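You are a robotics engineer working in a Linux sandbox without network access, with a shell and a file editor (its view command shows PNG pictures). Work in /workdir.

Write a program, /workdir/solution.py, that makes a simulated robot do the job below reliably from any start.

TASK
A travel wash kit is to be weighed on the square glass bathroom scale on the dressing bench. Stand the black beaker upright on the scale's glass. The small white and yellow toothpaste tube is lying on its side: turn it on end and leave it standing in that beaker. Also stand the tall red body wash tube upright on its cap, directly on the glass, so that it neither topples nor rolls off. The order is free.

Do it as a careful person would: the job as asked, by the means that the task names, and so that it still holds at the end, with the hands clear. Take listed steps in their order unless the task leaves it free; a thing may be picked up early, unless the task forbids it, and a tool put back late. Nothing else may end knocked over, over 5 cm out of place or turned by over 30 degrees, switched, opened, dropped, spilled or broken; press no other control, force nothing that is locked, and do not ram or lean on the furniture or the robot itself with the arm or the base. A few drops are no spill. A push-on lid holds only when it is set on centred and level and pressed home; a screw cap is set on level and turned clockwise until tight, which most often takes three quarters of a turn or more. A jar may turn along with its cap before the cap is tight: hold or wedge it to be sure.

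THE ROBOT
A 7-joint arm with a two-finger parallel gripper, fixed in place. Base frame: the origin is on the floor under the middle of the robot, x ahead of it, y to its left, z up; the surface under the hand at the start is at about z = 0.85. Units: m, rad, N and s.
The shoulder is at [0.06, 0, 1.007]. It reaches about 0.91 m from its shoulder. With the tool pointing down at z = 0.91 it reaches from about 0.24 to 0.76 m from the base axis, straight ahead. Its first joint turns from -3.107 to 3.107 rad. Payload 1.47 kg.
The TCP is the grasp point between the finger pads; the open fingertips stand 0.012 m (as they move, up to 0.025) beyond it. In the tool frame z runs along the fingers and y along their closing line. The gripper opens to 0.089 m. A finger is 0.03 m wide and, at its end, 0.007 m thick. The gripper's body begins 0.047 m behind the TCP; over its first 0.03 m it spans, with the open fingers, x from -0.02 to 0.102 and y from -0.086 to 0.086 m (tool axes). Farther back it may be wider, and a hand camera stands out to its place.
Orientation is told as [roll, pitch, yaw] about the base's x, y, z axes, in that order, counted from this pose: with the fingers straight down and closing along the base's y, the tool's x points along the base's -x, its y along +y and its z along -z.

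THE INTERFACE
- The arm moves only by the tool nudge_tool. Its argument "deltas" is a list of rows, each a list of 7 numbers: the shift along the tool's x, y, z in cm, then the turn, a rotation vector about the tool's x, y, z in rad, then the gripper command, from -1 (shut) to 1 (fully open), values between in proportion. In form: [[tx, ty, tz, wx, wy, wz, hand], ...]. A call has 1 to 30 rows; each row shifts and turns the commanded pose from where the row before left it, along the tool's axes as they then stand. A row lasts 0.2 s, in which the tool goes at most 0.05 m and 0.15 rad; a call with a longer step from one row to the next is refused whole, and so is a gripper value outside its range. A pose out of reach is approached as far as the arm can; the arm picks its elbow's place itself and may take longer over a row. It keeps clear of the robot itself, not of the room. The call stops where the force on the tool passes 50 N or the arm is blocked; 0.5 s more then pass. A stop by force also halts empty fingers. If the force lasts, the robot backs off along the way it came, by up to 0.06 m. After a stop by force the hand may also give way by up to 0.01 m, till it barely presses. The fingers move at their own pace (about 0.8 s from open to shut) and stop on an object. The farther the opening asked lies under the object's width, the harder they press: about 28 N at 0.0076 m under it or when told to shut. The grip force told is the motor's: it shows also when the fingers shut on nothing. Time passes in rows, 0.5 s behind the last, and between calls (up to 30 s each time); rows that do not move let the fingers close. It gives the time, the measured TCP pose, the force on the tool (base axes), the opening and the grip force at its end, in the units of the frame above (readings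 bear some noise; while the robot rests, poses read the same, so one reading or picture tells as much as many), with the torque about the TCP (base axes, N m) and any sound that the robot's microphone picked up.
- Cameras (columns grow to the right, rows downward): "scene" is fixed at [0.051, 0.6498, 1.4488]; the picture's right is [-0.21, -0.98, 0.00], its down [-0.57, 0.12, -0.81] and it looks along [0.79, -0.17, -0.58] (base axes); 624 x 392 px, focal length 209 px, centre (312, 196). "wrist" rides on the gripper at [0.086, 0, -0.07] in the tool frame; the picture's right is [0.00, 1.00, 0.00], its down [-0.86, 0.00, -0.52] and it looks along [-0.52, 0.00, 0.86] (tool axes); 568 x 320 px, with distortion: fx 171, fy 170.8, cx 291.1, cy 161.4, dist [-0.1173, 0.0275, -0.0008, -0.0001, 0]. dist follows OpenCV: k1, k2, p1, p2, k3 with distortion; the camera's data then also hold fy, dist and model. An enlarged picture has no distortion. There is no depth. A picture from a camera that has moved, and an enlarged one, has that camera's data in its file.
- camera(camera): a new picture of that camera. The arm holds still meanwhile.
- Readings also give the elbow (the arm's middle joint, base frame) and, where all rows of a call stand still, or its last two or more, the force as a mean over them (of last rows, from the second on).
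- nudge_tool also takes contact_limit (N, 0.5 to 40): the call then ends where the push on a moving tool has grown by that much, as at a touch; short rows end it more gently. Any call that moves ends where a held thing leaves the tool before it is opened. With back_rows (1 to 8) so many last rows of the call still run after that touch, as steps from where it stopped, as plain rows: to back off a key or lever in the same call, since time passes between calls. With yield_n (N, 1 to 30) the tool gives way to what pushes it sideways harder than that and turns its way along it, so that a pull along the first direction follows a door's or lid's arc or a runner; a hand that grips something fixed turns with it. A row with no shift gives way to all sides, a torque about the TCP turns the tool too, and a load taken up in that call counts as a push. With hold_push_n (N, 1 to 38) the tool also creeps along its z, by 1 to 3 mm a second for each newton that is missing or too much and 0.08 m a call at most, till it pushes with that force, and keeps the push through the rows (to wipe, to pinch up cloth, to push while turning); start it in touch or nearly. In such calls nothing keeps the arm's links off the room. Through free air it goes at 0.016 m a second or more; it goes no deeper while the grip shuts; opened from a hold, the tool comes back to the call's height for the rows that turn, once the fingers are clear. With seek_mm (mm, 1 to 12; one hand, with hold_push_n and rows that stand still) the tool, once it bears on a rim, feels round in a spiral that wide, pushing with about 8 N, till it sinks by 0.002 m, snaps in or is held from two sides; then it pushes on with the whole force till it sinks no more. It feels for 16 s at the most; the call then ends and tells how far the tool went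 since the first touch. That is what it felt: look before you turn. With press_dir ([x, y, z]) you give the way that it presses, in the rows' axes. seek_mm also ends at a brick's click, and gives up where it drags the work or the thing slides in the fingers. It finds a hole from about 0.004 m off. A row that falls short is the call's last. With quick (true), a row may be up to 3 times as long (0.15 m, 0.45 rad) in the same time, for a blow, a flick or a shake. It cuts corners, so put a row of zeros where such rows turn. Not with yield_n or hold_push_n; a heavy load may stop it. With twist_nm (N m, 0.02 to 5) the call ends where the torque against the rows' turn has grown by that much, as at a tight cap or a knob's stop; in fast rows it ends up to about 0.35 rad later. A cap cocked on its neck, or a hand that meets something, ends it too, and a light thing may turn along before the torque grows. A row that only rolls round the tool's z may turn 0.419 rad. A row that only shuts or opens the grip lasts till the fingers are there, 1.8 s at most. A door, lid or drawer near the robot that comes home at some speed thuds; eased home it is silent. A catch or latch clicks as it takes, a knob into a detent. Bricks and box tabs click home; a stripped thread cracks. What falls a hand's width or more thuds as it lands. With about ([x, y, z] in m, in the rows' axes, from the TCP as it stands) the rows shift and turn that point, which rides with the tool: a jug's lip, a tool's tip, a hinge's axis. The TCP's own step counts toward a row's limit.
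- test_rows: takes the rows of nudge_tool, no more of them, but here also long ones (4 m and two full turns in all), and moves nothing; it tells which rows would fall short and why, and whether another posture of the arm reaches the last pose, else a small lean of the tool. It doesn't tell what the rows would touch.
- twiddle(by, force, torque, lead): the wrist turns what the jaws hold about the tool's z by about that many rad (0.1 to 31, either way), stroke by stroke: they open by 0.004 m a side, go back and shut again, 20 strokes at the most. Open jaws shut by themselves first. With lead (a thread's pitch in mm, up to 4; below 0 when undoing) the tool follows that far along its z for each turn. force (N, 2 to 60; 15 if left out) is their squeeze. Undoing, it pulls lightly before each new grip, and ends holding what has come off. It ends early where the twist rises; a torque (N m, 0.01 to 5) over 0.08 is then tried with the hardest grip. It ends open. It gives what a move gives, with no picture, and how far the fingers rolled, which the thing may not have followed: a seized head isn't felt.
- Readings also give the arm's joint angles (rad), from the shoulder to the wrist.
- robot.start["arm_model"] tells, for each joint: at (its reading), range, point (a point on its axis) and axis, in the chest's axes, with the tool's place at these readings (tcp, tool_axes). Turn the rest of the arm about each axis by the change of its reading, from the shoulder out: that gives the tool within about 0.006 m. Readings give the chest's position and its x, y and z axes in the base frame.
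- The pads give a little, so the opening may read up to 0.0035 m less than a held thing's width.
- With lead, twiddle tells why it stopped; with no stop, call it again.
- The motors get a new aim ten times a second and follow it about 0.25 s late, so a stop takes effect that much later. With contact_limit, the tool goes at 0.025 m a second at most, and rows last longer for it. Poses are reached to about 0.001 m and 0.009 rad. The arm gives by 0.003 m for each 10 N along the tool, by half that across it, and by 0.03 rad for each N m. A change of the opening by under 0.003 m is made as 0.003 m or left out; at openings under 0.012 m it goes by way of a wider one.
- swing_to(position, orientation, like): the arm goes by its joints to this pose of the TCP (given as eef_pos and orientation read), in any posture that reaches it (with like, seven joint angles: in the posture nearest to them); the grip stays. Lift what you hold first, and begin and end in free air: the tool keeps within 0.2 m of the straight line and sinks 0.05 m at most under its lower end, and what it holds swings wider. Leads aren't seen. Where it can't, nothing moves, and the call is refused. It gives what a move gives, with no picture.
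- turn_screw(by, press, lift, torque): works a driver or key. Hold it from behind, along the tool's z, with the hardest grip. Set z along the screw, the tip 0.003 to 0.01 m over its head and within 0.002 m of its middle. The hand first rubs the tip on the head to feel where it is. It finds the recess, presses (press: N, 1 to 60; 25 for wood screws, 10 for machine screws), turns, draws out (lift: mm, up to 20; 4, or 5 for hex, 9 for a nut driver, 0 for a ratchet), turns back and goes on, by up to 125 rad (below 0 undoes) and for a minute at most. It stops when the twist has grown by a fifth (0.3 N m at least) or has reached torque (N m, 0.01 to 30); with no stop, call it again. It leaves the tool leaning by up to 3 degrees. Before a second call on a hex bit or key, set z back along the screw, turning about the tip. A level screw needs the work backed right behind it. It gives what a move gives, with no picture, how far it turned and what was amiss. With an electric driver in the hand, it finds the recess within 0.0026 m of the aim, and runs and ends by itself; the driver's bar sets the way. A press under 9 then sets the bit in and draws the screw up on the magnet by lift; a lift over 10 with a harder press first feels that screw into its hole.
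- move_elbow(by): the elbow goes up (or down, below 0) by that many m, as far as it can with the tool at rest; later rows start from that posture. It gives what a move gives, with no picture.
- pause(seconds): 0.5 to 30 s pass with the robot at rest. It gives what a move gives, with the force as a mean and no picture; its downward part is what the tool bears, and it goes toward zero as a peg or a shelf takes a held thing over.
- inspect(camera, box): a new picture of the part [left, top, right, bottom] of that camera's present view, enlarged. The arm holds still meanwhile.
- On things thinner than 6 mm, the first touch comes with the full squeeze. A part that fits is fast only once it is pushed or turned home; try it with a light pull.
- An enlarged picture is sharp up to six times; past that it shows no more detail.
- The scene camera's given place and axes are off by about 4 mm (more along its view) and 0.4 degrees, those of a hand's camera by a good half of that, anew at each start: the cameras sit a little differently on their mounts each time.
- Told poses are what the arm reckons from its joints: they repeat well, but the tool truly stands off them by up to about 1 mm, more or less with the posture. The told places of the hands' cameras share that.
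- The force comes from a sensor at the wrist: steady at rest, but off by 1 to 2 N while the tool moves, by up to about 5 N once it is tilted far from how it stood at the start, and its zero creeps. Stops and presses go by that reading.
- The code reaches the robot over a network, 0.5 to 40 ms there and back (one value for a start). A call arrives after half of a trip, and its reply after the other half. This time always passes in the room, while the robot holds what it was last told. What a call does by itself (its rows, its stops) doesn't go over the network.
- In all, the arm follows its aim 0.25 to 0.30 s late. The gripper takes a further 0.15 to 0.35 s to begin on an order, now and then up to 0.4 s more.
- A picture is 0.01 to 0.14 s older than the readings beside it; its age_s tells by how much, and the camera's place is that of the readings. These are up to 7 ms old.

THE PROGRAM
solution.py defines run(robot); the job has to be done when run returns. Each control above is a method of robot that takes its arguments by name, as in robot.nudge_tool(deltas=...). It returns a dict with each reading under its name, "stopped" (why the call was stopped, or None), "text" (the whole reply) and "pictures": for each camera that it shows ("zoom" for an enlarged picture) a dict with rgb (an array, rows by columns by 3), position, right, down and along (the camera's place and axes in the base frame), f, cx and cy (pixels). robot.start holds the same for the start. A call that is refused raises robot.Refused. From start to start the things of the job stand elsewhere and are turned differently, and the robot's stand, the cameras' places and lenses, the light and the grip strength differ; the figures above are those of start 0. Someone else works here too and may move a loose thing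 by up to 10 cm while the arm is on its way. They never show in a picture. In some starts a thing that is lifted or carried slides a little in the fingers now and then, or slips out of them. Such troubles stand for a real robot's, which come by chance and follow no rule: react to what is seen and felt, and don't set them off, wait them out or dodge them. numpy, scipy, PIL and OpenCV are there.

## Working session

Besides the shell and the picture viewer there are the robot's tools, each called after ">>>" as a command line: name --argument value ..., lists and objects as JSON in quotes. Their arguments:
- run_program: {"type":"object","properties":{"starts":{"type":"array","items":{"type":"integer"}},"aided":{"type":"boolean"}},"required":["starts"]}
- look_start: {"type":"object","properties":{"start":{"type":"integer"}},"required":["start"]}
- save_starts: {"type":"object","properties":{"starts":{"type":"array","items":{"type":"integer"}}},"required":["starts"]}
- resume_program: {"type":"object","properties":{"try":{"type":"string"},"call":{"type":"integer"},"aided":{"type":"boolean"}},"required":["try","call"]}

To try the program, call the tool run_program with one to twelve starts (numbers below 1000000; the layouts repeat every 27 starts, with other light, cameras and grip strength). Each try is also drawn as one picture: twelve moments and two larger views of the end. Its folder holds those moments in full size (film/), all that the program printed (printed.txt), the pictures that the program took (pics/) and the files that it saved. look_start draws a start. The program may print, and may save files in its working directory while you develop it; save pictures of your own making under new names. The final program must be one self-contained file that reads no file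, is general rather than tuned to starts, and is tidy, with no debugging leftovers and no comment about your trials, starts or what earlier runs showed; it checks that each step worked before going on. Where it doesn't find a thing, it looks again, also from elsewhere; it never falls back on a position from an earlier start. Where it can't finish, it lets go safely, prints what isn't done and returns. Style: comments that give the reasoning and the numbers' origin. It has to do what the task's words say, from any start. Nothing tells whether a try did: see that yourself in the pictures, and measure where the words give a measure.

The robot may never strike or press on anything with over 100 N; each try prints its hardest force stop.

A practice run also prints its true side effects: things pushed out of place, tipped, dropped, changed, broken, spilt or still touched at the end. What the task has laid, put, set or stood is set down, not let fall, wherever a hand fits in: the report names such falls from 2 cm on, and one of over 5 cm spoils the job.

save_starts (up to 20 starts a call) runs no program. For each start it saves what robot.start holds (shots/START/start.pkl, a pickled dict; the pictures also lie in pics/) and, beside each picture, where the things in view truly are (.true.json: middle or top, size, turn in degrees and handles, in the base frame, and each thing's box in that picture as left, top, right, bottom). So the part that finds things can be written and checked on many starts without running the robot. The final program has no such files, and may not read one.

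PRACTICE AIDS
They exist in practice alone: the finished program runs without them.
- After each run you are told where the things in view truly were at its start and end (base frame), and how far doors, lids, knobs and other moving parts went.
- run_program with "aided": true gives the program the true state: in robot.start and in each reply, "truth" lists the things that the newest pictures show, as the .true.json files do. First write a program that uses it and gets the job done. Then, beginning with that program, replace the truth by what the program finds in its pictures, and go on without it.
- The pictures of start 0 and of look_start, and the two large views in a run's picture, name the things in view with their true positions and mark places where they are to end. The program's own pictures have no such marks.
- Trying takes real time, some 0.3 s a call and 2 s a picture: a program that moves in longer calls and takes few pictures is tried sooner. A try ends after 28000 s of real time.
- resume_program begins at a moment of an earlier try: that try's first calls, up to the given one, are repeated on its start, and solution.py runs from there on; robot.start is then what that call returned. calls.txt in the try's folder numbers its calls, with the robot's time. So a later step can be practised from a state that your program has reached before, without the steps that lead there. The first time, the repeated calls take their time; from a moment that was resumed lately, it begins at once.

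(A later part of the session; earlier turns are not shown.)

```bash
cd /workdir && cat src/d_view.py src/e_vision.py
```

```text
# --------------------------------------------------------------------------------------------
# Pictures
# --------------------------------------------------------------------------------------------

class View:
    """A picture from the hand's camera, with the hand's pose and opening at the time."""

    def __init__(self, picture, tool, opening, error=(0, 0, 0)):
        self.rgb = np.asarray(picture["rgb"])
        self.size = np.array(self.rgb.shape[1::-1])
        self.position = picture["position"] + tool[:3, :3] @ error
        self.axes = np.array([picture["right"], picture["down"], picture["along"]], float)
        self.focal = np.array([picture["f"], picture.get("fy", picture["f"])], float)
        self.centre = np.array([picture["cx"], picture["cy"]], float)
        self.distortion = np.array(picture.get("dist", np.zeros(5)), float)
        self.tool, self.opening = tool, opening

    def project(self, points):
        """Pixels of these points; what lies behind or far beside the camera lands well outside."""
        local = (points - self.position) @ self.axes.T
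        flat = local[..., :2] / np.maximum(local[..., 2:], 1e-3)
        flat = flat * np.minimum(1, 4 / (np.linalg.norm(flat, axis=-1, keepdims=True) + 1e-9))
        k1, k2, p1, p2, k3 = self.distortion
        x, y = flat[..., 0], flat[..., 1]
        r2 = x * x + y * y
        radial = 1 + r2 * (k1 + r2 * (k2 + r2 * k3))
        bent = np.stack([x * radial + 2 * p1 * x * y + p2 * (r2 + 2 * x * x),
                         y * radial + p1 * (r2 + 2 * y * y) + 2 * p2 * x * y], -1)
        return bent * self.focal + self.centre

    def contains(self, pixels, border=1):
        return ((pixels >= border) & (pixels <= self.size - 1 - border)).all(-1)

    def box_round(self, points, margin):
        """The part of the picture that shows these points with a margin (m), or None."""
        corners = np.array([[x, y, z] for x in (-1, 1) for y in (-1, 1) for z in (-1, 1)]) * margin * 0.75
        pixels = self.project((points[:, None] + corners).reshape(-1, 3))
        middle = (pixels.min(0) + pixels.max(0)) / 2
        half = np.maximum(np.ptp(pixels, axis=0) / 2, self.size / 12)   # six times at the most
        low, high = np.maximum(middle - half, 0), np.minimum(middle + half, self.size)
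        return [int(v) for v in (*low, *high)] if (high - low > 20).all() else None


def ramp(values, zero, one):
    return np.clip((values - zero) / (one - zero), 0, 1)


def hand_parts(opening):
    """Corners of convex blocks, in the tool's frame, that cover what the camera sees of the hand."""
    def slab(x, inner, outer, z):
        return [[a, b, z] for a in (-x, x) for b in (inner, outer)]

    tip, side = fingertip(opening), opening / 2 - 0.001
    finger = (slab(0.016, side, side + 0.010, tip + 0.001) + slab(0.016, side, side + 0.019, tip - 0.04),
              slab(0.018, side, side + 0.031, tip - 0.04) + slab(0.019, side, side + 0.040, tip - 0.07),
              slab(0.019, side, side + 0.040, tip - 0.07) + slab(0.025, 0.005, 0.085, -0.09))
    body = slab(0.037, -0.045, 0.045, -0.047) + slab(0.06, -0.06, 0.06, -0.09)
    return [np.array(part) * (1, y, 1) for part in finger for y in (-1, 1)] + [np.array(body)]


def outline(pixels, count):
    """Evenly spaced points round the convex hull of some pixels; the last repeats the first."""
    hull = cv2.convexHull(pixels.astype(np.float32))[:, 0] @ (1, 1j)
    hull = np.append(hull, hull[0])
    along = np.append(0, np.cumsum(np.abs(np.diff(hull))))
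    return np.interp(np.linspace(0, along[-1], count + 1), along, hull)


@dataclass
class Looks:
    """How a thing appears, by points in its own frame."""
    outlines: list  # (points, weight): an edge runs round each set's hull in the picture
    marks: dict     # colour: points that show in it; the first colour is the most telling
    swing: float    # how far its outline moves for a turn of 1 rad about the vertical, standing


def inner(kind, low, high):
    """Points inside a thing between two heights: from any side they show the thing itself."""
    return kind.points(6, np.linspace(low, high, 6)) * (0.65, 0.65, 1)


def edges_of(kind, top_weight, heights=None):
    return [(kind.points(20, heights), 72), (kind.points(20, [kind.length]), top_weight)]


def square(half, count):
    steps = np.linspace(-half, half, count)
    return np.array([[x, y, 0] for x in steps for y in steps])


LOOKS = {
    BEAKER: Looks(edges_of(BEAKER, 60), {"black": inner(BEAKER, 0.03, 0.095)}, np.inf),
    # The yellow band runs from 0.022 to about 0.052 m above the cap.
    PASTE: Looks(edges_of(PASTE, 8),
                 {"yellow": inner(PASTE, 0.028, 0.048), "white": inner(PASTE, 0.068, 0.128)}, 0.015),
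    WASH: Looks(edges_of(WASH, 30), {"red": inner(WASH, 0.015, 0.195)}, 0.025)}
# Of the toothpaste in the beaker, only the end that stands out above the rim.
PASTE_END = Looks(edges_of(PASTE, 50, [0.095, PASTE.length]), {"white": inner(PASTE, 0.10, 0.13)}, 0.015)
# The ends of the open fingers, in the tool's frame, as measured in pictures.
FINGER_END = np.array([[0.015, 0.0446, 0.009], [0.015, 0.0525, 0.009], [-0.0142, 0.0446, 0.009],
                       [-0.0142, 0.0446, -0.022], [0.015, 0.0533, -0.027]])
FINGERS = Looks([(FINGER_END, 40), (FINGER_END * (1, -1, 1), 40)],
                {"black": np.array([[0, -0.046, 0], [0, 0.046, 0]])}, np.inf)
GLASS = Looks([(square(SCALE_HALF, 7), 120)], {"glass": square(SCALE_HALF - 0.015, 7)}, 0.12)


@dataclass
class Fit:
    pose: np.ndarray
    edges: float    # the share of the visible outline that lies on edges of the picture
    colour: float   # how well the marks show their colours, from 0 to 1
    seen: float     # the share of the outline that is in view

    @property
    def score(self):
        return self.edges + 0.6 * self.colour


class Sight:
    """A picture turned into maps of colours and of edges, against which poses can be scored.

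    Colours are taken as logarithms of channel ratios, less those of the bench (the tint). That
    removes exposure, shade and colour cast: the bench then reads 0 within about 0.02.
    """

    def __init__(self, view, tint, hiding=()):
        """The hiding parts are convex sets of points, in the tool's frame, that block the view."""
        self.view = view
        self.free = np.ones(view.rgb.shape[:2], np.uint8)
        for part in hiding:
            # Midpoints too, since the lens bends straight edges.
            pixels = view.project(apply(view.tool, ((part + part[:, None]) / 2).reshape(-1, 3)))
            cv2.fillConvexPoly(self.free, cv2.convexHull(pixels.astype(np.int32)), 0)
        smooth = cv2.GaussianBlur(view.rgb.astype(np.float32), (0, 0), 0.9)
        logs = np.log(smooth + 10)      # the 10 keeps the grain in black parts small
        bright = logs.mean(2)
        bright -= np.percentile(bright[self.free > 0] if self.free.any() else bright, 75)
        redness = logs[..., 0] - logs[..., 1] - tint[0]
        yellowness = logs[..., 1] - logs[..., 2] - tint[1]
        # Typical readings (bright, redness, yellowness): the beaker's mouth (-2.1, 0, -0.15) and
        # wall (-1.3, 0, -0.1); the toothpaste (0.2, -0.05, -0.13) and its band (-0.3, 0.14, 0.8);
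        # the body wash (-0.8, 0.2 where glossy to 0.9, -0.07); the glass (0, -0.07, -0.04).
        self.maps = {
            "bright": bright, "redness": redness, "yellowness": yellowness,
            "bench": ramp(np.hypot(redness, 0.6 * yellowness), 0.055, 0.03) * ramp(bright, -1.2, -0.8),
            "black": ramp(bright, -0.6, -1.4) * ramp(np.abs(redness + 0.03), 0.2, 0.12),
            "yellow": ramp(yellowness, 0.12, 0.4) * ramp(np.abs(redness - 0.1), 0.25, 0.15),
            "white": (ramp(yellowness, -0.04, -0.09) * ramp(bright, -1.3, -0.8)
                      * ramp(np.abs(redness + 0.05), 0.15, 0.08)),
            "red": ramp(redness, 0.04, 0.3) * ramp(yellowness, 0.2, 0.08),
            "glass": ramp(np.abs(redness + 0.075), 0.055, 0.03) * ramp(bright, -1.5, -1.0)}
        # Thin edges, each with its direction as a doubled angle: blurred, the edges of an outline
        # add up and those of print and grain cancel. A change of hue counts three times as much
        # as one of brightness, which shadows also cause, but less where it is too dark to tell.
        layers = np.dstack([bright, redness, yellowness]).astype(np.float32)
        slopes = (cv2.Sobel(layers, -1, 1, 0) + 1j * cv2.Sobel(layers, -1, 0, 1)) / 8
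        slopes[..., 1:] *= 3 * ramp(smooth.max(2), 10, 70)[..., None]
        slope = np.take_along_axis(slopes, np.abs(slopes).argmax(2)[..., None], 2)[..., 0]
        thin = cv2.Canny((5e3 * slope.real).astype(np.int16), (5e3 * slope.imag).astype(np.int16),
                         60, 60, L2gradient=True) > 0
        edges = thin * self.free * ramp(np.abs(slope), 0.012, 0.045) * np.exp(2j * np.angle(slope))
        self.edges = np.dstack([edges.real, edges.imag]).astype(np.float32)

    def pick(self, pixels):
        """Indices into the maps, and which of the pixels are in view and not behind the hand."""
        index = tuple(np.moveaxis(np.clip(np.rint(pixels), 0, self.view.size - 1).astype(int), -1, 0)[::-1])
        return index, self.view.contains(pixels, 2) & (self.free[index] > 0)

    def read(self, name, points):
        """A map's values at these points (0 where hidden), and which of them are in view."""
        index, seen = self.pick(self.view.project(points))
        return self.maps[name][index] * seen, seen

    def colour_match(self, looks, poses):
        match = np.ones(len(poses))
        for name, points in looks.marks.items():
            values, seen = self.read(name, apply(poses, points))
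            match *= values.sum(1) / np.maximum(seen.sum(1), 0.4 * len(points))
        return match ** (1 / len(looks.marks))

    def edge_match(self, looks, poses, slack):
        """The share of each outline that lies within a slack (m) of an edge, and the share seen."""
        depth = np.median((poses[:, :3, 3] - self.view.position) @ self.view.axes[2])
        blur = float(np.clip(slack * self.view.focal[0] / max(depth, 0.1), 1.2, 12))
        edges = cv2.GaussianBlur(self.edges, (0, 0), blur) * blur * np.sqrt(2 * np.pi)
        loops = [np.array([outline(pixels, count) for pixels in self.view.project(apply(poses, points))])
                 for points, count in looks.outlines]
        middles = np.hstack([(loop[:, 1:] + loop[:, :-1]) / 2 for loop in loops])
        across = -np.exp(2j * np.angle(np.hstack([np.diff(loop) for loop in loops])))
        found = cv2.remap(edges, middles.real.astype(np.float32), middles.imag.astype(np.float32),
                          cv2.INTER_LINEAR)
        match = np.tanh(1.5 * np.maximum(found[..., 0] * across.real + found[..., 1] * across.imag, 0))
        seen = self.pick(np.stack([middles.real, middles.imag], -1))[1]
        return (match * seen).mean(1) / np.maximum(seen.mean(1), 0.4), seen.mean(1)

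    def fit(self, looks, place, guesses, units, spread, cost=None):
        """The best pose that place() makes of values near the guesses.

        Each round keeps the best values and scatters new ones round them, by a spread (m, times
        the units) that shrinks to half a millimetre; the slack of the edges shrinks with it.
        """
        random = np.random.default_rng(0)
        values = np.array(guesses, float)
        for step in np.geomspace(spread, 0.0005, 9):
            parents = values[random.integers(len(values), size=180)]
            values = np.vstack([values, parents + step * units * random.standard_normal(parents.shape)])
            poses = place(values)
            edges, seen = self.edge_match(looks, poses, max(0.6 * step, 0.001))
            colour = self.colour_match(looks, poses)
            order = np.argsort((0 if cost is None else cost(values)) - edges - 0.6 * colour)
            values = values[order[:20]]
        return Fit(poses[order[0]], edges[order[0]], colour[order[0]], seen[order[0]])


# --------------------------------------------------------------------------------------------
# Finding things
# --------------------------------------------------------------------------------------------

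def camera_error(view):
    """How far the camera sits from its told place, in the tool's frame, by the open fingers."""
    fit = Sight(view, (0, 0)).fit(FINGERS, lambda values: view.tool @ shift(values), np.zeros((1, 3)), 1, 0.003)
    return -(inverse(view.tool) @ fit.pose)[:3, 3] if fit.edges > 0.55 else np.zeros(3)


def bench_tint(sight):
    """The commonest hue of what is bright within the arm's reach: that is the bench's."""
    spots = square(0.8, 60) + BENCH_Z * Z
    bright, seen = sight.read("bright", spots)
    spots = spots[seen & (bright > min(-0.4, np.median(bright[seen])))]
    hues = np.column_stack([sight.read(name, spots)[0] for name in ("redness", "yellowness")])
    alike = np.linalg.norm(hues - hues[:, None], axis=2) < 0.025
    return hues[alike[alike.sum(1).argmax()]].mean(0)


def find_bench(sight):
    """The bench's frame, from the long straight line where its colour begins; or None."""
    line = np.arange(-0.7, 0.7, 0.02)[:, None] * Y
    spots = square(0.9, 45) + BENCH_Z * Z
    spots = spots[sight.read("bench", spots)[0] > 0.5]

    def frames_of(angles, distances):
        angles, distances = (grid.ravel() for grid in np.meshgrid(angles, distances))
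        return turn(Z, angles) @ shift(distances[:, None] * X + BENCH_Z * Z)

    def step(name, frames, offset):
        """By how much a map's values rise across the line, at each point along it."""
        (near, near_seen), (far, far_seen) = (
            sight.read(name, apply(frames, line + depth * X)) for depth in (-offset, offset))
        return (far - near) * (near_seen & far_seen)

    # Along a row of things the colour begins too, but much of the bench lies before that.
    frames = frames_of(np.arange(-120, 150, 2) * DEG, np.arange(0.15, 0.55, 0.01))
    before = (apply(inverse(frames), spots)[..., 0] < -0.02).sum(1) / max(len(spots), 1)
    lengths = sum(step("bench", frames, offset).sum(1) for offset in (0.008, 0.02, 0.04)) * 0.02 / 3
    best = np.argmax(lengths - 2 * before)
    if lengths[best] - 2 * before[best] < 0.2:
        return None
    # Gloss can wash the colour out near the edge, so the drop in brightness tells where it runs.
    steps = np.linspace(-1, 1, 31)
    frames = frames_of(heading(frames[best, :3, 0]) + 4.5 * DEG * steps,
                       np.hypot(*frames[best, :2, 3]) + 0.045 * steps)
    return frames[sum(np.clip(step("bright", frames, offset), -0.15, 0.15).sum(1)
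                      for offset in (0.003, 0.007)).argmax()]


def working_space(world, step):
    """Spots on the free front part of the bench, as far as the arm could reach."""
    depth, left = np.meshgrid(np.arange(-0.01, 0.37, step), np.arange(-0.95, 0.95, step))
    spots = apply(world.bench, np.column_stack([depth.ravel(), left.ravel(), 0 * left.ravel()]))
    return spots[np.linalg.norm(spots[:, :2] - SHOULDER[:2], axis=1) < 0.95]


def glass_poses(values):
    return shift(values * (1, 1, 0) + GLASS_Z * Z) @ turn(Z, values[:, 2])


def fit_scale(sight, guesses, spread):
    """The glass near these guesses (x, y, yaw), turned so that its x runs to the dark display."""
    fit = sight.fit(GLASS, glass_poses, guesses, np.array([1, 1, 1 / GLASS.swing]), spread)
    turned = fit.pose @ turn(Z, np.arange(4) * np.pi / 2)
    display = square(0.8, 3) * (*DISPLAY_HALF, 0)
    at, beside = (sight.read("bright", apply(turned, display + x * X))[0].mean(1)
                  for x in (DISPLAY_AT, DISPLAY_AT - 0.04))
    return replace(fit, pose=turned[np.argmin(at - beside - 0.2 * (np.arange(4) == 0))])


def find_scale(sight, world):
    guesses = with_yaws(working_space(world, 0.015), np.arange(0, 90, 10) * DEG)
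    match = sight.colour_match(GLASS, glass_poses(guesses))
    return fit_scale(sight, guesses[np.argsort(-match)[:150]], 0.012)


def fit_resting(sight, world, kind, standing, guesses, spread):
    """A standing or a lying thing near these guesses (x and y of its centre of mass, yaw)."""
    def place(values):
        if standing:
            return world.standing(values, values[:, 2])
        return world.lying(kind, values, values[:, 2])

    swing = LOOKS[kind].swing if standing else 0.4 * kind.length
    return sight.fit(LOOKS[kind], place, guesses, np.array([1, 1, 1 / swing]), spread)


def values_of(kind, thing):
    return np.array([[*apply(thing, kind.centre)[0, :2], heading(thing[:3, 0 if upright(thing) else 2])]])


def candidates(sight, world, kind):
    """Where a wide picture may show a thing, the likeliest first."""
    looks, spots, found = LOOKS[kind], working_space(world, 0.007), []
    colour = next(iter(looks.marks))
    for standing in (True, False):
        spots[:, 2] = world.ground(spots) + (kind.balance if standing else kind.section(kind.balance)[1])
        likely = spots[sight.read(colour, spots)[0] > 0.3]
        if not len(likely):
            continue
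        if standing:
            guesses = with_yaws(likely, np.arange(0, 180, 180 if kind is BEAKER else 22.5) * DEG)
            poses = world.standing(guesses, guesses[:, 2])
        else:
            guesses = with_yaws(likely, np.arange(0, 360, 15) * DEG)
            poses = world.lying(kind, guesses, guesses[:, 2])
        match = sight.colour_match(looks, poses)
        # The brown floor and the robot's black stand lie beyond the bench's edge in the picture.
        rays = apply(poses, looks.marks[colour]) - sight.view.position
        behind = sight.view.position + rays * (BENCH_Z - sight.view.position[2]) / rays[..., 2:]
        match *= 1 - 0.6 * (world.depth(behind) < -0.01).mean(1)
        for _ in range(3):
            best = match.argmax()
            if match[best] < 0.25:
                break
            near = np.flatnonzero(np.linalg.norm((guesses - guesses[best])[:, :2], axis=1) < 0.04)
            found.append(fit_resting(sight, world, kind, standing,
                                     guesses[near[np.argsort(-match[near])[:150]]], 0.006))
            match[near] = 0
    return sorted(found, key=lambda fit: -fit.score)


def fit_paste_in(sight, beaker):
    """The toothpaste's end above a beaker's mouth; leaning, it stands up to 0.025 m off the axis."""
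    def place(values):
        return beaker @ shift(values * (1, 1, 0) + BEAKER_FLOOR * Z) @ turn(Z, values[:, 2])

    guesses = with_yaws(square(0.02, 7), np.arange(0, 180, 15) * DEG)
    return sight.fit(PASTE_END, place, guesses, np.array([1, 1, 1 / PASTE_END.swing]), 0.003,
                     lambda values: 100 * np.maximum(np.hypot(*values.T[:2]) - 0.025, 0))


def fit_held(sight, kind, held):
    """A thing's pose in the fingers: it can only have slid along the pads and turned on them."""
    tool, pad = sight.view.tool, fingertip(sight.view.opening) * Z

    def place(values):
        return tool @ shift(values[:, :3] + pad) @ turn(Y, values[:, 3]) @ shift(-pad) @ held

    def fit_with(guesses, price):
        return sight.fit(LOOKS[kind], place, guesses, units, 0.005,
                         lambda values: price * np.linalg.norm(values / units * (1, 0.2, 1, 1), axis=1))

    # Across the pads, only what is left of the camera's own error is allowed for.
    units = np.array([1, 0.2, 1, 12])
    downwards = np.append(-tool[2, :3] * (1, 0, 1), 0)
    unmoved, moved = fit_with(np.zeros((1, 4)), 80), fit_with(np.arange(0, 0.03, 0.004)[:, None] * downwards, 3)
    # One picture tells the pose within some 3 mm and 4 degrees, which is worse than the grasp
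    # did, so it counts only where it explains the picture clearly better.
    if moved.edges < 0.5 or moved.score < unmoved.score + 0.12:
        return held
    result = inverse(tool) @ moved.pose
    result[1, 3] = held[1, 3]
    return result


class Eyes:
    """Takes the pictures and keeps the world up to date with them."""

    def __init__(self, hand, world):
        self.hand, self.world = hand, world
        self.tint = None
        self.load = []      # a held thing's points in the tool's frame
        hand.camera_error = camera_error(hand.lens)

    def sight(self, view, load=True):
        return Sight(view, self.tint, hand_parts(view.opening) + (self.load if load else []))

    def close_up(self, kind, thing, margin, load=True):
        return self.sight(self.hand.look_closely(apply(thing, kind.points()), margin), load)

    def search(self, wanted):
        """Looks for these things (and "scale") from where the hand is; gives those it found."""
        world, view, found = self.world, self.hand.look(), set()
        if world.scale is None:     # only with the scale on it is the bench taken for certain
            self.tint = (0, 0)
            self.tint = bench_tint(self.sight(view))
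            world.bench = find_bench(self.sight(view))
            if world.bench is None:
                return found
        sight = self.sight(view)
        if "scale" in wanted:
            fit = find_scale(sight, world)
            if fit.edges > 0.7 and fit.colour > 0.75 and fit.seen > 0.65:
                world.scale = fit.pose
                found.add("scale")
        for kind in KINDS:
            if kind in wanted and world.scale is not None:
                thing = self.in_beaker(sight) if kind is PASTE else None
                if thing is None:
                    thing = self.find(sight, kind)
                if thing is not None:
                    world.things[kind] = thing
                    found.add(kind)
        return found

    def find(self, sight, kind):
        """A thing's pose, if a close-up bears out one of the wide picture's candidates."""
        # In a wide picture, clutter reaches an edge share of 0.6 and the real things 0.6 to 0.9.
        likely = [fit for fit in candidates(sight, self.world, kind) if fit.edges > 0.45 and fit.colour > 0.3]
        for _ in range(2):
            if not likely:
                break
            close = self.close_up(kind, likely[0].pose, 0.025)
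            inside = [close.view.contains(close.view.project(apply(fit.pose, kind.middle)))[0] for fit in likely]
            fits = [self.refit(close, kind, fit.pose) for fit, there in zip(likely, inside) if there]
            likely = [fit for fit, there in zip(likely[1:], inside[1:]) if not there]
            best = max(fits, key=lambda fit: fit.score, default=None)
            if best is not None and best.edges > 0.64 and best.colour > 0.4 and best.seen > 0.7:
                # Seen at a slant, a standing thing can look like a lying one farther away. To reach
                # for that would knock it over, so lying counts only where it fits clearly better.
                rival = max((fit.score for fit in fits if upright(fit.pose)), default=0)
                return best.pose if upright(best.pose) or rival < best.score - 0.15 else None
        return None

    def in_beaker(self, sight):
        """The toothpaste's pose if it is seen standing in the beaker."""
        beaker = self.world.things.get(BEAKER)
        if beaker is None or not upright(beaker) or not sight.read("bright", apply(beaker, 2 * BEAKER.middle))[1]:
            return None
        close = self.close_up(PASTE, beaker, 0.03)
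        # An empty beaker gives 0.5 at the most for both, a filled one 0.7 or more.
        fit = fit_paste_in(close, beaker)
        return fit.pose if fit.edges > 0.6 and fit.colour > 0.55 else None

    def refit(self, sight, kind, thing):
        return fit_resting(sight, self.world, kind, upright(thing), values_of(kind, thing), 0.006)

    def recheck(self, kind):
        """A thing's pose from a new close-up, or None if it isn't about where it was."""
        thing = self.world.things[kind]
        fit = self.refit(self.close_up(kind, thing, 0.02), kind, thing)
        moved = np.linalg.norm(apply(fit.pose, kind.centre) - apply(thing, kind.centre))
        return fit.pose if fit.edges > 0.5 and fit.colour > 0.25 and moved < 0.025 else None

    def scale_unmoved(self):
        """Whether the glass is still in its place, as far as the hand and its load let it be seen."""
        sight, scale = self.sight(self.hand.look()), self.world.scale[None]
        (edges,), (seen,) = sight.edge_match(GLASS, scale, 0.005)
        return sight.colour_match(GLASS, scale)[0] > 0.7 and (seen < 0.4 or edges > 0.4)

    def in_hand(self, kind, held):
        """A held thing's pose in the tool's frame, given where it was."""
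        held = fit_held(self.close_up(kind, self.hand.tool @ held, 0.025, load=False), kind, held)
        self.load = [apply(held, kind.points())]
        return held
```

```bash
cd /workdir && cat src/f_hand.py src/g_job.py
```

```text
# --------------------------------------------------------------------------------------------
# Driving the robot
# --------------------------------------------------------------------------------------------

SHUT = 0.0
# Metres a row (0.2 s): on the way, close to things, and feeling for a touch.
GENTLE, CAREFUL, CREEP = 0.015, 0.005, 0.0012


class Hand:
    """The robot's controls in terms of poses, and its latest readings."""

    def __init__(self, robot):
        self.robot = robot
        self.reading = robot.start
        self.asked_opening = FULL_OPENING
        self.camera_error = np.zeros(3)
        self.lens = View(robot.start["pictures"]["wrist"], self.tool, self.opening)

    @property
    def tool(self):
        rotation = Rotation.from_euler("xyz", self.reading["orientation"]).as_matrix()
        return pose(rotation, self.reading["eef_pos"]) @ TOOL_DOWN

    @property
    def joints(self):
        return np.array(self.reading["joint angles"], float)

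    @property
    def opening(self):
        return float(self.reading["opening"])

    @property
    def is_holding(self):
        """Told to shut, the fingers stay apart; the thinnest hold, on the body wash, is 0.008 m."""
        return self.asked_opening == SHUT and self.opening > 0.005

    def rows(self, rows, **limits):
        """Runs rows of six numbers at the present grip; gives the reason if they were stopped."""
        grip = float(np.clip(2 * self.asked_opening / FULL_OPENING - 1, -1, 1))
        for first in range(0, len(rows), 30):
            deltas = [[*map(float, row), grip] for row in rows[first:first + 30]]
            self.reading = self.robot.nudge_tool(deltas=deltas, **limits)
            if self.reading["stopped"]:
                return self.reading["stopped"]
        return None

    def set_opening(self, opening):
        if abs(opening - self.asked_opening) > 0.002:
            self.asked_opening = opening
            self.rows(np.zeros((1, 6)))

    def glide(self, path, pace, **limits):
        """Moves the tool through these poses in straight lines; gives the reason of a stop."""
        rows, here = [], self.tool
        for target in path:
            distance, angle = apart(here, target)
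            count = int(max(distance / pace, angle / (0.02 + 4 * pace))) + 1
            spin = rotation_vector(inverse(here) @ target) / count
            advance = (target[:3, 3] - here[:3, 3]) / count
            for _ in range(count):
                rows.append([*(100 * here[:3, :3].T @ advance), *spin])
                here = shift(advance) @ here @ pose(Rotation.from_rotvec(spin).as_matrix())
        return self.rows(rows, **limits)

    def swing(self, joints):
        """Goes to a posture, in legs short enough for the arm to keep to the checked line."""
        start = self.joints
        legs = int((np.abs(joints - start) / (0.8, 0.6, 0.8, 0.9, 1.2, 1.2, 2.5)).max()) + 1
        for stop in np.linspace(start, joints, legs + 1)[1:]:
            tool = link_poses(stop[None])[0, 7]
            orientation = Rotation.from_matrix((tool @ TOOL_DOWN)[:3, :3]).as_euler("xyz")
            try:
                self.reading = self.robot.swing_to(position=tool[:3, 3].tolist(),
                                                   orientation=orientation.tolist(), like=stop.tolist())
            except self.robot.Refused as refusal:
                raise Setback(f"the arm refused a swing: {refusal}") from refusal
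            if self.reading["stopped"]:
                raise Setback(f"a swing was stopped: {self.reading['stopped']}")

    def look(self):
        picture = self.robot.camera(camera="wrist")["pictures"]["wrist"]
        self.lens = View(picture, self.tool, self.opening, self.camera_error)
        return self.lens

    def look_closely(self, points, margin):
        """An enlarged picture of these points; the whole picture if they are out of view."""
        # The camera rides on the tool, so its last picture tells where they will appear.
        box = self.lens.box_round(apply(self.lens.tool @ inverse(self.tool), points), margin)
        if box is None:
            return self.look()
        picture = self.robot.inspect(camera="wrist", box=box)["pictures"]["zoom"]
        return View(picture, self.tool, self.opening, self.camera_error)


# --------------------------------------------------------------------------------------------
# The job
# --------------------------------------------------------------------------------------------

SETBACKS = 7        # for each thing, before it is given up
TOUCH = 4.0         # N; the force reading wanders by up to 2 N while the tool moves


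def lookout(direction, reach=0.45, height=1.27):
    """A posture from which the camera sees the working space over some 90 degrees."""
    position = SHOULDER * (1, 1, 0) + reach * level(direction) + height * Z
    tool = shift(position) @ turn(Z, direction + np.pi) @ turn(Y, 15 * DEG) @ TOOL_DOWN
    return solve(tool[None])[0][0]


class Job:
    def __init__(self, robot):
        self.hand = Hand(robot)
        self.world = World()
        self.eyes = Eyes(self.hand, self.world)
        self.setbacks = dict.fromkeys(KINDS, 0)
        self.trail = []     # the tool's poses since it took hold of a thing

    def travel(self, joints):
        for stop in plan_travel(self.world, self.hand.joints, joints, self.hand.opening)[1:]:
            self.hand.swing(stop)

    def glide(self, target, pace):
        stopped = self.hand.glide([target], pace)
        if stopped:
            raise Setback(f"the hand was stopped: {stopped}")

    # ---- looking ----

    def lookouts(self):
        """Postures to look from, the most useful first; it goes by what has been seen meanwhile."""
        world = self.world
        for direction in (0.4, 1.0, -0.2, 1.6, -0.8):
            if world.scale is None:
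                yield lookout(direction)
        if world.scale is None:
            return
        # Along the bench from the scale. After a setback it begins elsewhere, for another view.
        offsets = np.roll([0, 0.25, -0.25, 0.5, -0.5], -(sum(self.setbacks.values()) % 3))
        for reach, height in ((0.45, 1.27), (0.36, 1.36)):
            for offset in offsets:
                yield lookout(azimuth(world.scale[:3, 3] + offset * world.bench[:3, 1]), reach, height)

    def survey(self):
        """Looks from one place after another until the scale and the three things are found."""
        self.hand.set_opening(FULL_OPENING)
        missing = {"scale", *KINDS}
        for joints in self.lookouts():
            try:
                self.travel(joints)
            except Setback as setback:
                print(f"Passing over a lookout: {setback}.")
                continue
            missing -= self.eyes.search(missing)
            if not missing:
                break
        for kind in missing:
            self.world.things.pop(kind, None)

    def is_done(self, kind):
        thing = self.world.things.get(kind)
        if thing is None or not upright(thing):
            return False
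        if kind is PASTE:
            return self.is_done(BEAKER) and self.world.beaker_is_filled()
        # The whole foot is on the glass, with 0.01 m to spare.
        return self.world.inside_glass(thing[None, :3, 3])[0] > kind.rings[0][1] + 0.01

    # ---- moving one thing ----

    def close_in(self, kind):
        """Brings the open fingers round a thing, following it if it has been moved."""
        for _ in range(3):
            plan = plan_move(self.world, kind)
            self.hand.set_opening(plan.grasp.gap)
            self.travel(plan.start)
            thing = self.eyes.recheck(kind)
            if thing is not None:
                near = is_near(kind, thing, self.world.things[kind], 0.015)
                self.world.things[kind] = thing
                if not near:
                    continue
                tool = thing @ plan.grasp.tool
                self.glide(tool @ shift(-STAND_OFF * Z), GENTLE)
                stopped = self.hand.glide([tool], CAREFUL, contact_limit=TOUCH + 2)
                between = None if stopped else self.eyes.recheck(kind)
                if between is not None and is_near(kind, between, thing, 0.01):
                    return plan
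                self.glide(tool @ shift(-STAND_OFF * Z), GENTLE)
            print(f"The {kind.name} is not where it was; looking again.")
            if not self.eyes.search({kind}):
                break
        raise Setback(f"could not get the fingers round the {kind.name}")

    def carry(self, kind, path, pace, **limits):
        """Moves with a thing held; tells whether it touched, where a contact limit is given."""
        stopped = self.hand.glide(path, pace, **limits)
        reached = np.argmin([apart(tool, self.hand.tool)[0] for tool in path]) if stopped else len(path)
        self.trail += list(path[:reached])
        if not self.hand.is_holding:
            raise Setback(f"the {kind.name} has slipped out of the fingers")
        if stopped and not limits:
            raise Setback(f"the hand was stopped with the {kind.name}: {stopped}")
        return bool(stopped)

    def bring(self, kind, plan, lift):
        """Takes a gripped thing to one of its goals until it rests there; gives that goal."""
        grasp, goals, world = plan.grasp, plan.goals, self.world
        self.carry(kind, [shift(lift * Z) @ self.hand.tool], CAREFUL)
        held = self.eyes.in_hand(kind, inverse(grasp.tool))
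        option = plan_set_down(world, kind, grasp, held, self.hand.joints, goals, tries=12)
        if option is None:
            raise Setback(f"no clear way on with the {kind.name}")
        _, path, goal = option
        self.carry(kind, path[1:], GENTLE)
        held = self.eyes.in_hand(kind, held)
        if goals.final and kind is PASTE:
            beaker = self.eyes.recheck(BEAKER)
            if beaker is None:
                raise Setback("the beaker is not where it was")
            goal = pose(goal[:3, :3], beaker[:3, 3] + BEAKER_FLOOR * Z)
        elif goals.final and not self.eyes.scale_unmoved():
            raise Setback("the scale is not where it was")
        tool = setting_tools(kind, grasp, held, goal, goals.rim)
        self.carry(kind, [shift(goals.hover * Z) @ tool], CAREFUL)
        # Down until it touches: 0.01 m beyond where it should, unless the fingertips are then
        # as low as they may go.
        beyond = np.clip(fingertip_room(kind, grasp, held, goal, goals.rim), 0, 0.01)
        touched = (self.carry(kind, [shift(0.007 * Z) @ tool], CAREFUL, contact_limit=TOUCH)
                   or self.carry(kind, [shift(-beyond * Z) @ tool], CREEP, contact_limit=TOUCH))
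        if self.hand.tool[2, 3] > tool[2, 3] + 0.03 or (beyond == 0.01 and not touched):
            raise Setback(f"the {kind.name} did not come to rest where it should")
        return goal

    def put_back(self):
        """Takes a held thing back the way it came and lowers it until it rests."""
        grip, *way = self.trail
        if way and not self.hand.glide(way[::-1], GENTLE) and self.hand.is_holding:
            self.hand.glide([grip], CAREFUL, contact_limit=TOUCH)
        elif way and self.hand.is_holding:
            self.hand.glide([shift(-0.2 * Z) @ self.hand.tool], CAREFUL, contact_limit=TOUCH)

    def move(self, kind):
        plan = self.close_in(kind)
        thing = self.world.things.pop(kind)
        self.trail = [self.hand.tool]
        try:
            self.hand.set_opening(SHUT)
            if not self.hand.is_holding:
                raise Setback(f"the fingers shut beside the {kind.name}")
            thing = self.bring(kind, plan, lift_of(kind, thing))
        except Setback:
            if self.hand.is_holding:
                self.put_back()
            raise
        finally:
            # What has slipped out may stand right under the fingers: they rise before they open.
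            if not self.hand.is_holding:
                self.hand.glide([shift(0.05 * Z) @ self.hand.tool], GENTLE)
            self.hand.set_opening(plan.grasp.gap)
            self.hand.glide([leaving(self.hand.tool)], GENTLE)
            self.world.things[kind], self.eyes.load = thing, []

    # ---- the whole ----

    def next_kind(self):
        """The first thing still to do; after two setbacks the others get their turn before it."""
        ready = [kind for kind in KINDS
                 if kind in self.world.things and not self.is_done(kind) and self.setbacks[kind] < SETBACKS
                 and (kind is not PASTE or self.is_done(BEAKER))]
        return min(ready, key=lambda kind: self.setbacks[kind] // 3, default=None)

    def run(self):
        self.survey()
        for _ in range(len(KINDS) * SETBACKS):
            kind = self.next_kind()
            if kind is None:
                break
            try:
                self.move(kind)
            except Setback as setback:
                print(f"Setback: {setback}.")
                self.setbacks[kind] += 1
            self.survey()
        for kind in KINDS:
            place = "in the beaker on the scale" if kind is PASTE else "on the scale's glass"
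            if self.is_done(kind):
                print(f"Done: the {kind.name} stands {place}.")
            else:
                reason = "" if kind in self.world.things else "; it was not found"
                print(f"NOT done: the {kind.name} does not stand {place}{reason}.")


def run(robot):
    Job(robot).run()
```

```bash
cd /workdir && sed -n 95,124p src/b_arm.py; echo -------; sed -n 1,14p src/c_plan.py; echo ------; cat dev/build.py; ls dev; ls; ls runs* tries* 2>/dev/null | head -50
```

```text
        joints[:, 3] = np.maximum(joints[:, 3], 0.6)
        joints[:, 6] = (joints[:, 6] + np.pi) % (2 * np.pi) - np.pi
    in_range = ((joints > JOINT_LOW) & (joints < JOINT_HIGH)).all(1)
    return joints, in_range & (np.linalg.norm(miss, axis=1) < 5e-4)


def strain(joints):
    """A cost that grows as a posture comes within 0.6 rad of the bounds."""
    room = np.minimum(joints - JOINT_LOW, JOINT_HIGH - joints)
    return (np.maximum(1 - room / 0.6, 0) ** 2).sum(-1) + 0.15 * np.abs(joints[..., 4])


def clearance(world, joints, opening, load=None):
    """For n postures, the least room round the arm, the hand and the points of what it holds."""
    links = link_poses(joints)
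    hand = hand_balls(opening)
    arm = np.concatenate([apply(links[:, int(ball[0])], ball[None, 1:4]) for ball in ARM_BALLS], 1)
    centres = np.concatenate([arm, apply(links[:, 7], hand[:, :3])], 1)
    radii = np.concatenate([ARM_BALLS[:, 4], hand[:, 3]])
    if load is not None:
        centres = np.concatenate([centres, apply(links[:, 7], load)], 1)
        radii = np.concatenate([radii, np.full(len(load), 0.006)])
    room = np.minimum(world.distance(centres), np.linalg.norm(centres[..., :2] - MAST, axis=-1) - 0.03)
    # From the wrist on, the arm could also meet its own column and shoulder.
    above = np.maximum(centres[:, 5:, 2] - SHOULDER[2], 0)
    column = np.hypot(np.linalg.norm(centres[:, 5:, :2] - SHOULDER[:2], axis=-1), above) - 0.11
    room[:, 5:] = np.minimum(room[:, 5:], column)
    return (room - radii).min(1)


-------
# --------------------------------------------------------------------------------------------
# Planning
# --------------------------------------------------------------------------------------------

TIP_CLEARANCE = 0.001   # under the fingertips: what the arm may be off by
CARRY_Z = GLASS_Z + 0.02    # a carried thing's lowest point: clear of the scale even after a slide
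STAND_OFF = 0.08        # back along the tool, from where it looks at what it is about to take


@dataclass
class Grasp:
    tool: np.ndarray    # the tool's pose in the thing's frame
    width: float        # of the thing between the fingers
    gap: float          # the opening to come in and to leave with
------
import sys,os
os.chdir('/workdir')
mode=sys.argv[1]
rd=lambda p:open(p).read()
parts=[rd(f'src/{n}.py') for n in['a_geometry','b_arm','c_plan','d_view','e_vision','f_hand','g_job']]
if mode!='final': parts.append(rd('dev/logger.py'))
if mode not in('dev','final'): parts.append(rd(f'dev/{mode}.py'))
open('solution.py','w').write(''.join(parts))
compile(''.join(parts),'solution.py','exec')
aided_eyes.py
build.py
common.py
data.py
edges.pkl
ev1.py
ev2.py
ev3.py
logger.py
notes.py
ov.py
plan_test.py
shapefit.py
t1.py
t10.py
t11.py
t12.py
t13.py
t14.py
t2.py
t3.py
t4.py
t5.py
t6.py
t7.py
t8.py
t9.py
touch.py
dev
pics
runs
shots
solution.py
src
start0
v
runs:
003_start24
004_start3
005_start28
005_start31
005_start37
005_start51
006_start27
007_start54
007_start55
007_start56
007_start57
008_start58
008_start59
008_start60
008_start61
008_start62
008_start63
008_start64
008_start65
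008_start66
008_start67
008_start73
008_start84
```

```bash
cd /workdir/dev && for f in data.py notes.py t11.py t12.py t13.py t14.py ov.py; do echo "=== $f"; cat $f; done; ls /workdir/dev/*.py
```

```text
=== data.py
from common import *
import sys,os
_a=sys.argv;sys.argv=_a[:1]
exec(''.join(open(f'/workdir/src/{n}.py').read() for n in ['a_geometry','b_arm','c_plan','d_view','e_vision'] if os.path.exists(f'/workdir/src/{n}.py')))
sys.argv=_a
np.set_printoptions(precision=3,suppress=True,linewidth=170)
EDGE=pickle.load(open('/workdir/dev/edges.pkl','rb'))
def bench_of(i): return turn(Z,{6:0,12:0,24:0,26:0,19:90}.get(i%27,45)*DEG)@shift([EDGE[i%27],0,.85])
def scale_of(t): return shift([*t['centre'][:2],GLASS_Z])@turn(Z,t['yaw']*DEG-np.pi/2)
def true_pose(kind,t,w=None):
    """resting poses only, else None"""
    c=np.array(t['centre']);y=t['yaw']*DEG
    if kind is PASTE:
        if t['tilt']<4 or t['tilt']>160:
            c=c+[0,0,-.005 if t['tilt']<4 else .005]
            return shift(c)@turn(Z,y+np.pi)@turn(Y,6*DEG)@pose(np.column_stack([Y,Z,X]),-kind.length/2*X)
        if 85<t['tilt']<100: return shift(c-kind.length/2*Z)@turn(Z,y+np.pi/2)
        return None
    if t['tilt']>5: return None
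    return shift(c-kind.length/2*Z)@turn(Z,y)
def views(run):
    log=load(run);T={}
    for i,(n,t,kw,d) in enumerate(log):
        if 'eef_pos' in d: rd=d
        T=dict(T);T.update(d['truth'])
        if n=='start':
            ce=camera_error(View(d['pictures']['wrist'],pose(Rot.from_euler('xyz',rd['orientation']).as_matrix(),rd['eef_pos'])@TOOL_DOWN,rd['opening']))
        if n in('camera','inspect'):
            tool=pose(Rot.from_euler('xyz',rd['orientation']).as_matrix(),rd['eef_pos'])@TOOL_DOWN
            v=View(list(d['pictures'].values())[0],tool,rd['opening'],ce);v.truth=T;v.seen_truth=d['truth'];v.tag=t;v.i=i;v.zoom=n=='inspect'
            yield v
def start_view(i):
    s=start(i);tool=pose(Rot.from_euler('xyz',s['orientation']).as_matrix(),s['eef_pos'])@TOOL_DOWN
    v=View(s['pictures']['wrist'],tool,s['opening']);v.truth=truth(i);v.tag='start';v.i=0;v.zoom=False;return v
def world_of(i,T):
    w=World(bench_of(i),scale_of(T['bathroom scale']))
    for k in KINDS:
        if k.name in T:
            p=true_pose(k,T[k.name])
            if p is not None: w.things[k]=p
    return w

def SG(v,t,load=()): return Sight(v,t,hand_parts(v.opening)+list(load))
=== notes.py
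from data import *
from ev1 import err
import sys
run=sorted(glob.glob(f'/workdir/runs/*{sys.argv[1]}'))[-1]
log=pickle.load(open(run+'/log.pkl','rb'));notes=pickle.load(open(run+'/notes.pkl','rb'))
a=int(sys.argv[2]) if len(sys.argv)>2 else 0; b=int(sys.argv[3]) if len(sys.argv)>3 else 10**9
T={}
for i,(n,tag,kw,d) in enumerate(log):
    T.update(d['truth'])
    if not a<=i<=b: continue
    if n not in('camera','inspect'):
        print(i,n,'t%.0f'%d['t'],np.array(d['eef_pos']),'op %.4f'%d['opening'],'F',np.array(d['wrist_force']).round(1),d.get('stopped') or '')
    else: print(i,n,tag,kw.get('box',''))
    for m,name,tg,r in notes:
        if m!=i: continue
        k=[k for k in KINDS if k.name in tg]
        if name=='fit':
            e=''
            if k and k[0].name in T:
                e='err %s'%((apply(r[0],k[0].middle)[0]-T[k[0].name]['centre'])*1000).round(0)
            print('      fit',tg,r[0][:3,3],'up' if upright(r[0]) else 'ly','e%.2f c%.2f s%.2f'%r[1:],e)
        elif name=='search': print('    search ->',r[2],None if r[0] is None else (r[0][:2,3],round(heading(r[0][:3,0])/DEG)))
        else: print('    ',tg,'->',r if r is None or isinstance(r,(bool,np.bool_)) else r[:3,3])
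=== t11.py
from data import *
kind=[k for k in KINDS if k.name.startswith(sys.argv[1])][0]
for run in sorted(glob.glob('/workdir/runs/00[78]*')):
    log=pickle.load(open(run+'/log.pkl','rb'));notes=pickle.load(open(run+'/notes.pkl','rb'))
    for i,(n,tag,kw,d) in enumerate(log):
        if 'eef_pos' in d: rd=d
        if tag=='in_hand '+kind.name and kind.name in d['truth']:
            t=d['truth'][kind.name]
            tool=pose(Rot.from_euler('xyz',rd['orientation']).as_matrix(),rd['eef_pos'])@TOOL_DOWN
            fs=[x[3] for x in notes if x[0]==i and x[1]=='fit'];res=[x[3] for x in notes if x[0]==i and x[1]=='in_hand'][0]
            f=lambda p:(apply(inverse(tool)@p,kind.middle)[0][[0,2]]*1000).round(0)
            el=lambda p:np.arcsin(p[2,2])/DEG
            cap=d['truth'].get('toothpaste flip cap' if kind is PASTE else 'body wash flip cap')
            print(run[-2:],i,'op%.4f'%rd['opening'],'true',(apply(inverse(tool),np.array([t['centre']]))[0][[0,2]]*1000).round(0),'tilt %.0f'%t['tilt'],
              '| un',f(fs[0][0]),'%.0f e%.2f'%(el(fs[0][0]),fs[0][1]),'| mv',f(fs[1][0]),'%.0f e%.2f'%(el(fs[1][0]),fs[1][1]),'| res',f(tool@res),'%.0f'%el(tool@res),
              '' if cap is None else ('cap',(apply(inverse(tool),np.array([cap['centre']]))[0][[0,2]]*1000).round(0),(res[[0,2],3]*1000).round(0)))
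=== t12.py
from data import *
def world_at(run,call):
    run=sorted(glob.glob(f'/workdir/runs/*{run}'))[-1];notes=pickle.load(open(run+'/notes.pkl','rb'))
    w=World()
    for n,name,tag,r in notes:
        if n>call: break
        if name=='search': w.bench,w.scale=r[0],r[1]
        if name in('find','recheck') and r is not None: w.things[[k for k in KINDS if k.name in tag][0]]=r
        if name=='in_beaker' and r is not None: w.things[PASTE]=r
    return w
if __name__=='__main__':
    w=world_at('start62',153);log=load('start62');q=np.array(log[151][3]['joint angles'])
    p=plan_move(w,PASTE);print(q,p.start,p.goals.final)
    st=plan_travel(w,q,p.start,p.grasp.gap)
    def mast(j):
        links=link_poses(j[None]);arm=np.concatenate([apply(links[:, int(b[0])], b[None, 1:4]) for b in ARM_BALLS], 1)[0]
        return (np.linalg.norm(arm[:,:2]-MAST,axis=1)-.03-ARM_BALLS[:,4]).round(3)
    for s in st: print(s,link_poses(s[None])[0,7,:3,3],mast(s))
    for az in(1.5,1.6,1.72,1.82): print(az,mast(np.array([az,-.13,0,1.37,0,1.64,0])))
    print(mast(np.array([ 1.65,-0.2 ,0.05,1.87,0.01,1.48,0.34])))
    ims=[];lab=[]
    for r in (60,66,62,67,73,51):
        for v in views(f'start{r}'):
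            if not v.zoom and v.tag in('search','survey'):
                im=v.rgb.copy()
                for z in np.arange(.85,1.6,.03): cv2.circle(im,tuple(int(a) for a in v.project(np.array([*MAST,z]))),2,(255,0,0),-1)
                ims.append(im);lab.append(str(r));break
    sheet(ims,3,'/workdir/v/a.png',labels=lab)
=== t13.py
from data import *
from t12 import world_at
from multiprocessing import Pool
def one(run):
    notes=pickle.load(open(run+'/notes.pkl','rb'));out=[];rng=np.random.default_rng(1)
    vs=list(views(run));tint=bench_tint(SG(vs[0],(0,0)));cnt={}
    w=World(*[n[3][:2] for n in notes if n[1]=='search'][-1])
    for v in vs:
        if not v.tag.startswith('recheck'): continue
        k=[k for k in KINDS if k.name in v.tag][0]
        t=v.seen_truth.get(k.name) or v.truth.get(k.name);p=true_pose(k,t)
        if p is None: continue
        load=[]
        hover=k is BEAKER and v.opening<.045
        key=(k.name,hover);cnt[key]=cnt.get(key,0)+1
        if cnt[key]>4: continue
        if hover:
            h=[n[3] for n in notes if n[1]=='in_hand' and n[0]<=v.i+3 and 'tooth' in n[2]][-1];load=[apply(h,PASTE.points())]
        s=SG(v,tint,load)
        for d in (0,.04,.06,.09):
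            q=shift(d*level(rng.uniform(0,7)))@p
            f=fit_resting(s,w,k,upright(p),values_of(k,q),.006)
            e=np.linalg.norm((apply(f.pose,k.centre)-apply(p,k.centre))[0,:2]);m=np.linalg.norm((apply(f.pose,k.centre)-apply(q,k.centre))[0,:2])
            out.append((run[-2:],v.i,k.name[:4]+('H' if hover else ''),d,f.edges,f.colour,f.seen,e,m))
    return out
if __name__=='__main__':
    with Pool(2) as P: R=sum(P.map(one,[r for r in sorted(glob.glob('/workdir/runs/00[78]*')) if '57' not in r[-2:]]),[])
    pickle.dump(R,open('/tmp/R.pkl','wb'))
    for kind in('beak','beakH','toot','body'):
        print(kind,'true, worst:')
        for r in sorted([r for r in R if r[2]==kind and r[3]==0],key=lambda r:r[4]+.6*r[5])[:9]: print('   ',r[:2],'e%.2f c%.2f s%.2f err%.3f'%r[4:8])
        print(kind,'null, best:')
        for r in sorted([r for r in R if r[2]==kind and r[3]>0 and r[7]>.01],key=lambda r:-r[4]-.6*r[5])[:9]: print('   ',r[:2],r[3],'e%.2f c%.2f s%.2f err%.3f moved%.3f'%r[4:9])
=== t14.py
# misses in lookout searches
from data import *
for run in sorted(glob.glob('/workdir/runs/'+sys.argv[1]+'*')):
    notes=pickle.load(open(run+'/notes.pkl','rb'));log=pickle.load(open(run+'/log.pkl','rb'))
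    last=[];n0=0
    for n,name,tag,r in notes:
        if name=='fit': last.append((n,r))
        else:
            if name=='find' and r is None:
                k=[k for k in KINDS if k.name in tag][0]
                T={}
                for l in log[:n+1]: T.update(l[3]['truth']);z=l[3].get('eef_pos',[0,0,0])[2] or z if 'z' in dir() else 0
                c=np.array(T[k.name]['centre'])
                g=[(m,'up' if upright(f[0]) else 'ly','e%.2f c%.2f s%.2f'%f[1:],round(1000*np.linalg.norm((apply(f[0],k.middle)[0]-c)[:2]))) for m,f in last]
                g=[x for x in g if x[3]<130]
                if z>1.2: print(run[-3:],n,k.name[:5],'tilt%.0f'%T[k.name]['tilt'],' '.join('%d:%s %s %dmm |'%x for x in sorted(set(g),key=lambda x:(x[0],x[3]))[-6:]))
            last=[]
=== ov.py
# overlay of logged fits: python ov.py RUN:call,call RUN:call ...
from data import *
from ev1 import draw
ims=[];lab=[]
for a in sys.argv[1:]:
    r,cs=a.split(':');cs=[int(c) for c in cs.split(',')]
    run=sorted(glob.glob(f'/workdir/runs/*start{r}'))[-1];notes=pickle.load(open(run+'/notes.pkl','rb'))
    for v in views(run):
        if v.i in cs:
            im=v.rgb.copy();fs=[n for n in notes if n[0]==v.i and n[1]=='fit']
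            for j,n in enumerate(fs[:4]):
                k=[k for k in KINDS if k.name in n[2]]
                L=LOOKS[k[0]] if k else PASTE_END if 'in_beaker' in n[2] else GLASS
                draw(im,v,L,n[3][0],[(0,255,0),(255,0,255),(0,255,255),(255,255,0)][j])
            ims.append(im);lab.append(f'{r}:{v.i} {v.tag}')
sheet(ims,3,'/workdir/v/a.png',labels=lab)
/workdir/dev/aided_eyes.py
/workdir/dev/build.py
/workdir/dev/common.py
/workdir/dev/data.py
/workdir/dev/ev1.py
/workdir/dev/ev2.py
/workdir/dev/ev3.py
/workdir/dev/logger.py
/workdir/dev/notes.py
/workdir/dev/ov.py
/workdir/dev/plan_test.py
/workdir/dev/shapefit.py
/workdir/dev/t1.py
/workdir/dev/t10.py
/workdir/dev/t11.py
/workdir/dev/t12.py
/workdir/dev/t13.py
/workdir/dev/t14.py
/workdir/dev/t2.py
/workdir/dev/t3.py
/workdir/dev/t4.py
/workdir/dev/t5.py
/workdir/dev/t6.py
/workdir/dev/t7.py
/workdir/dev/t8.py
/workdir/dev/t9.py
/workdir/dev/touch.py
```

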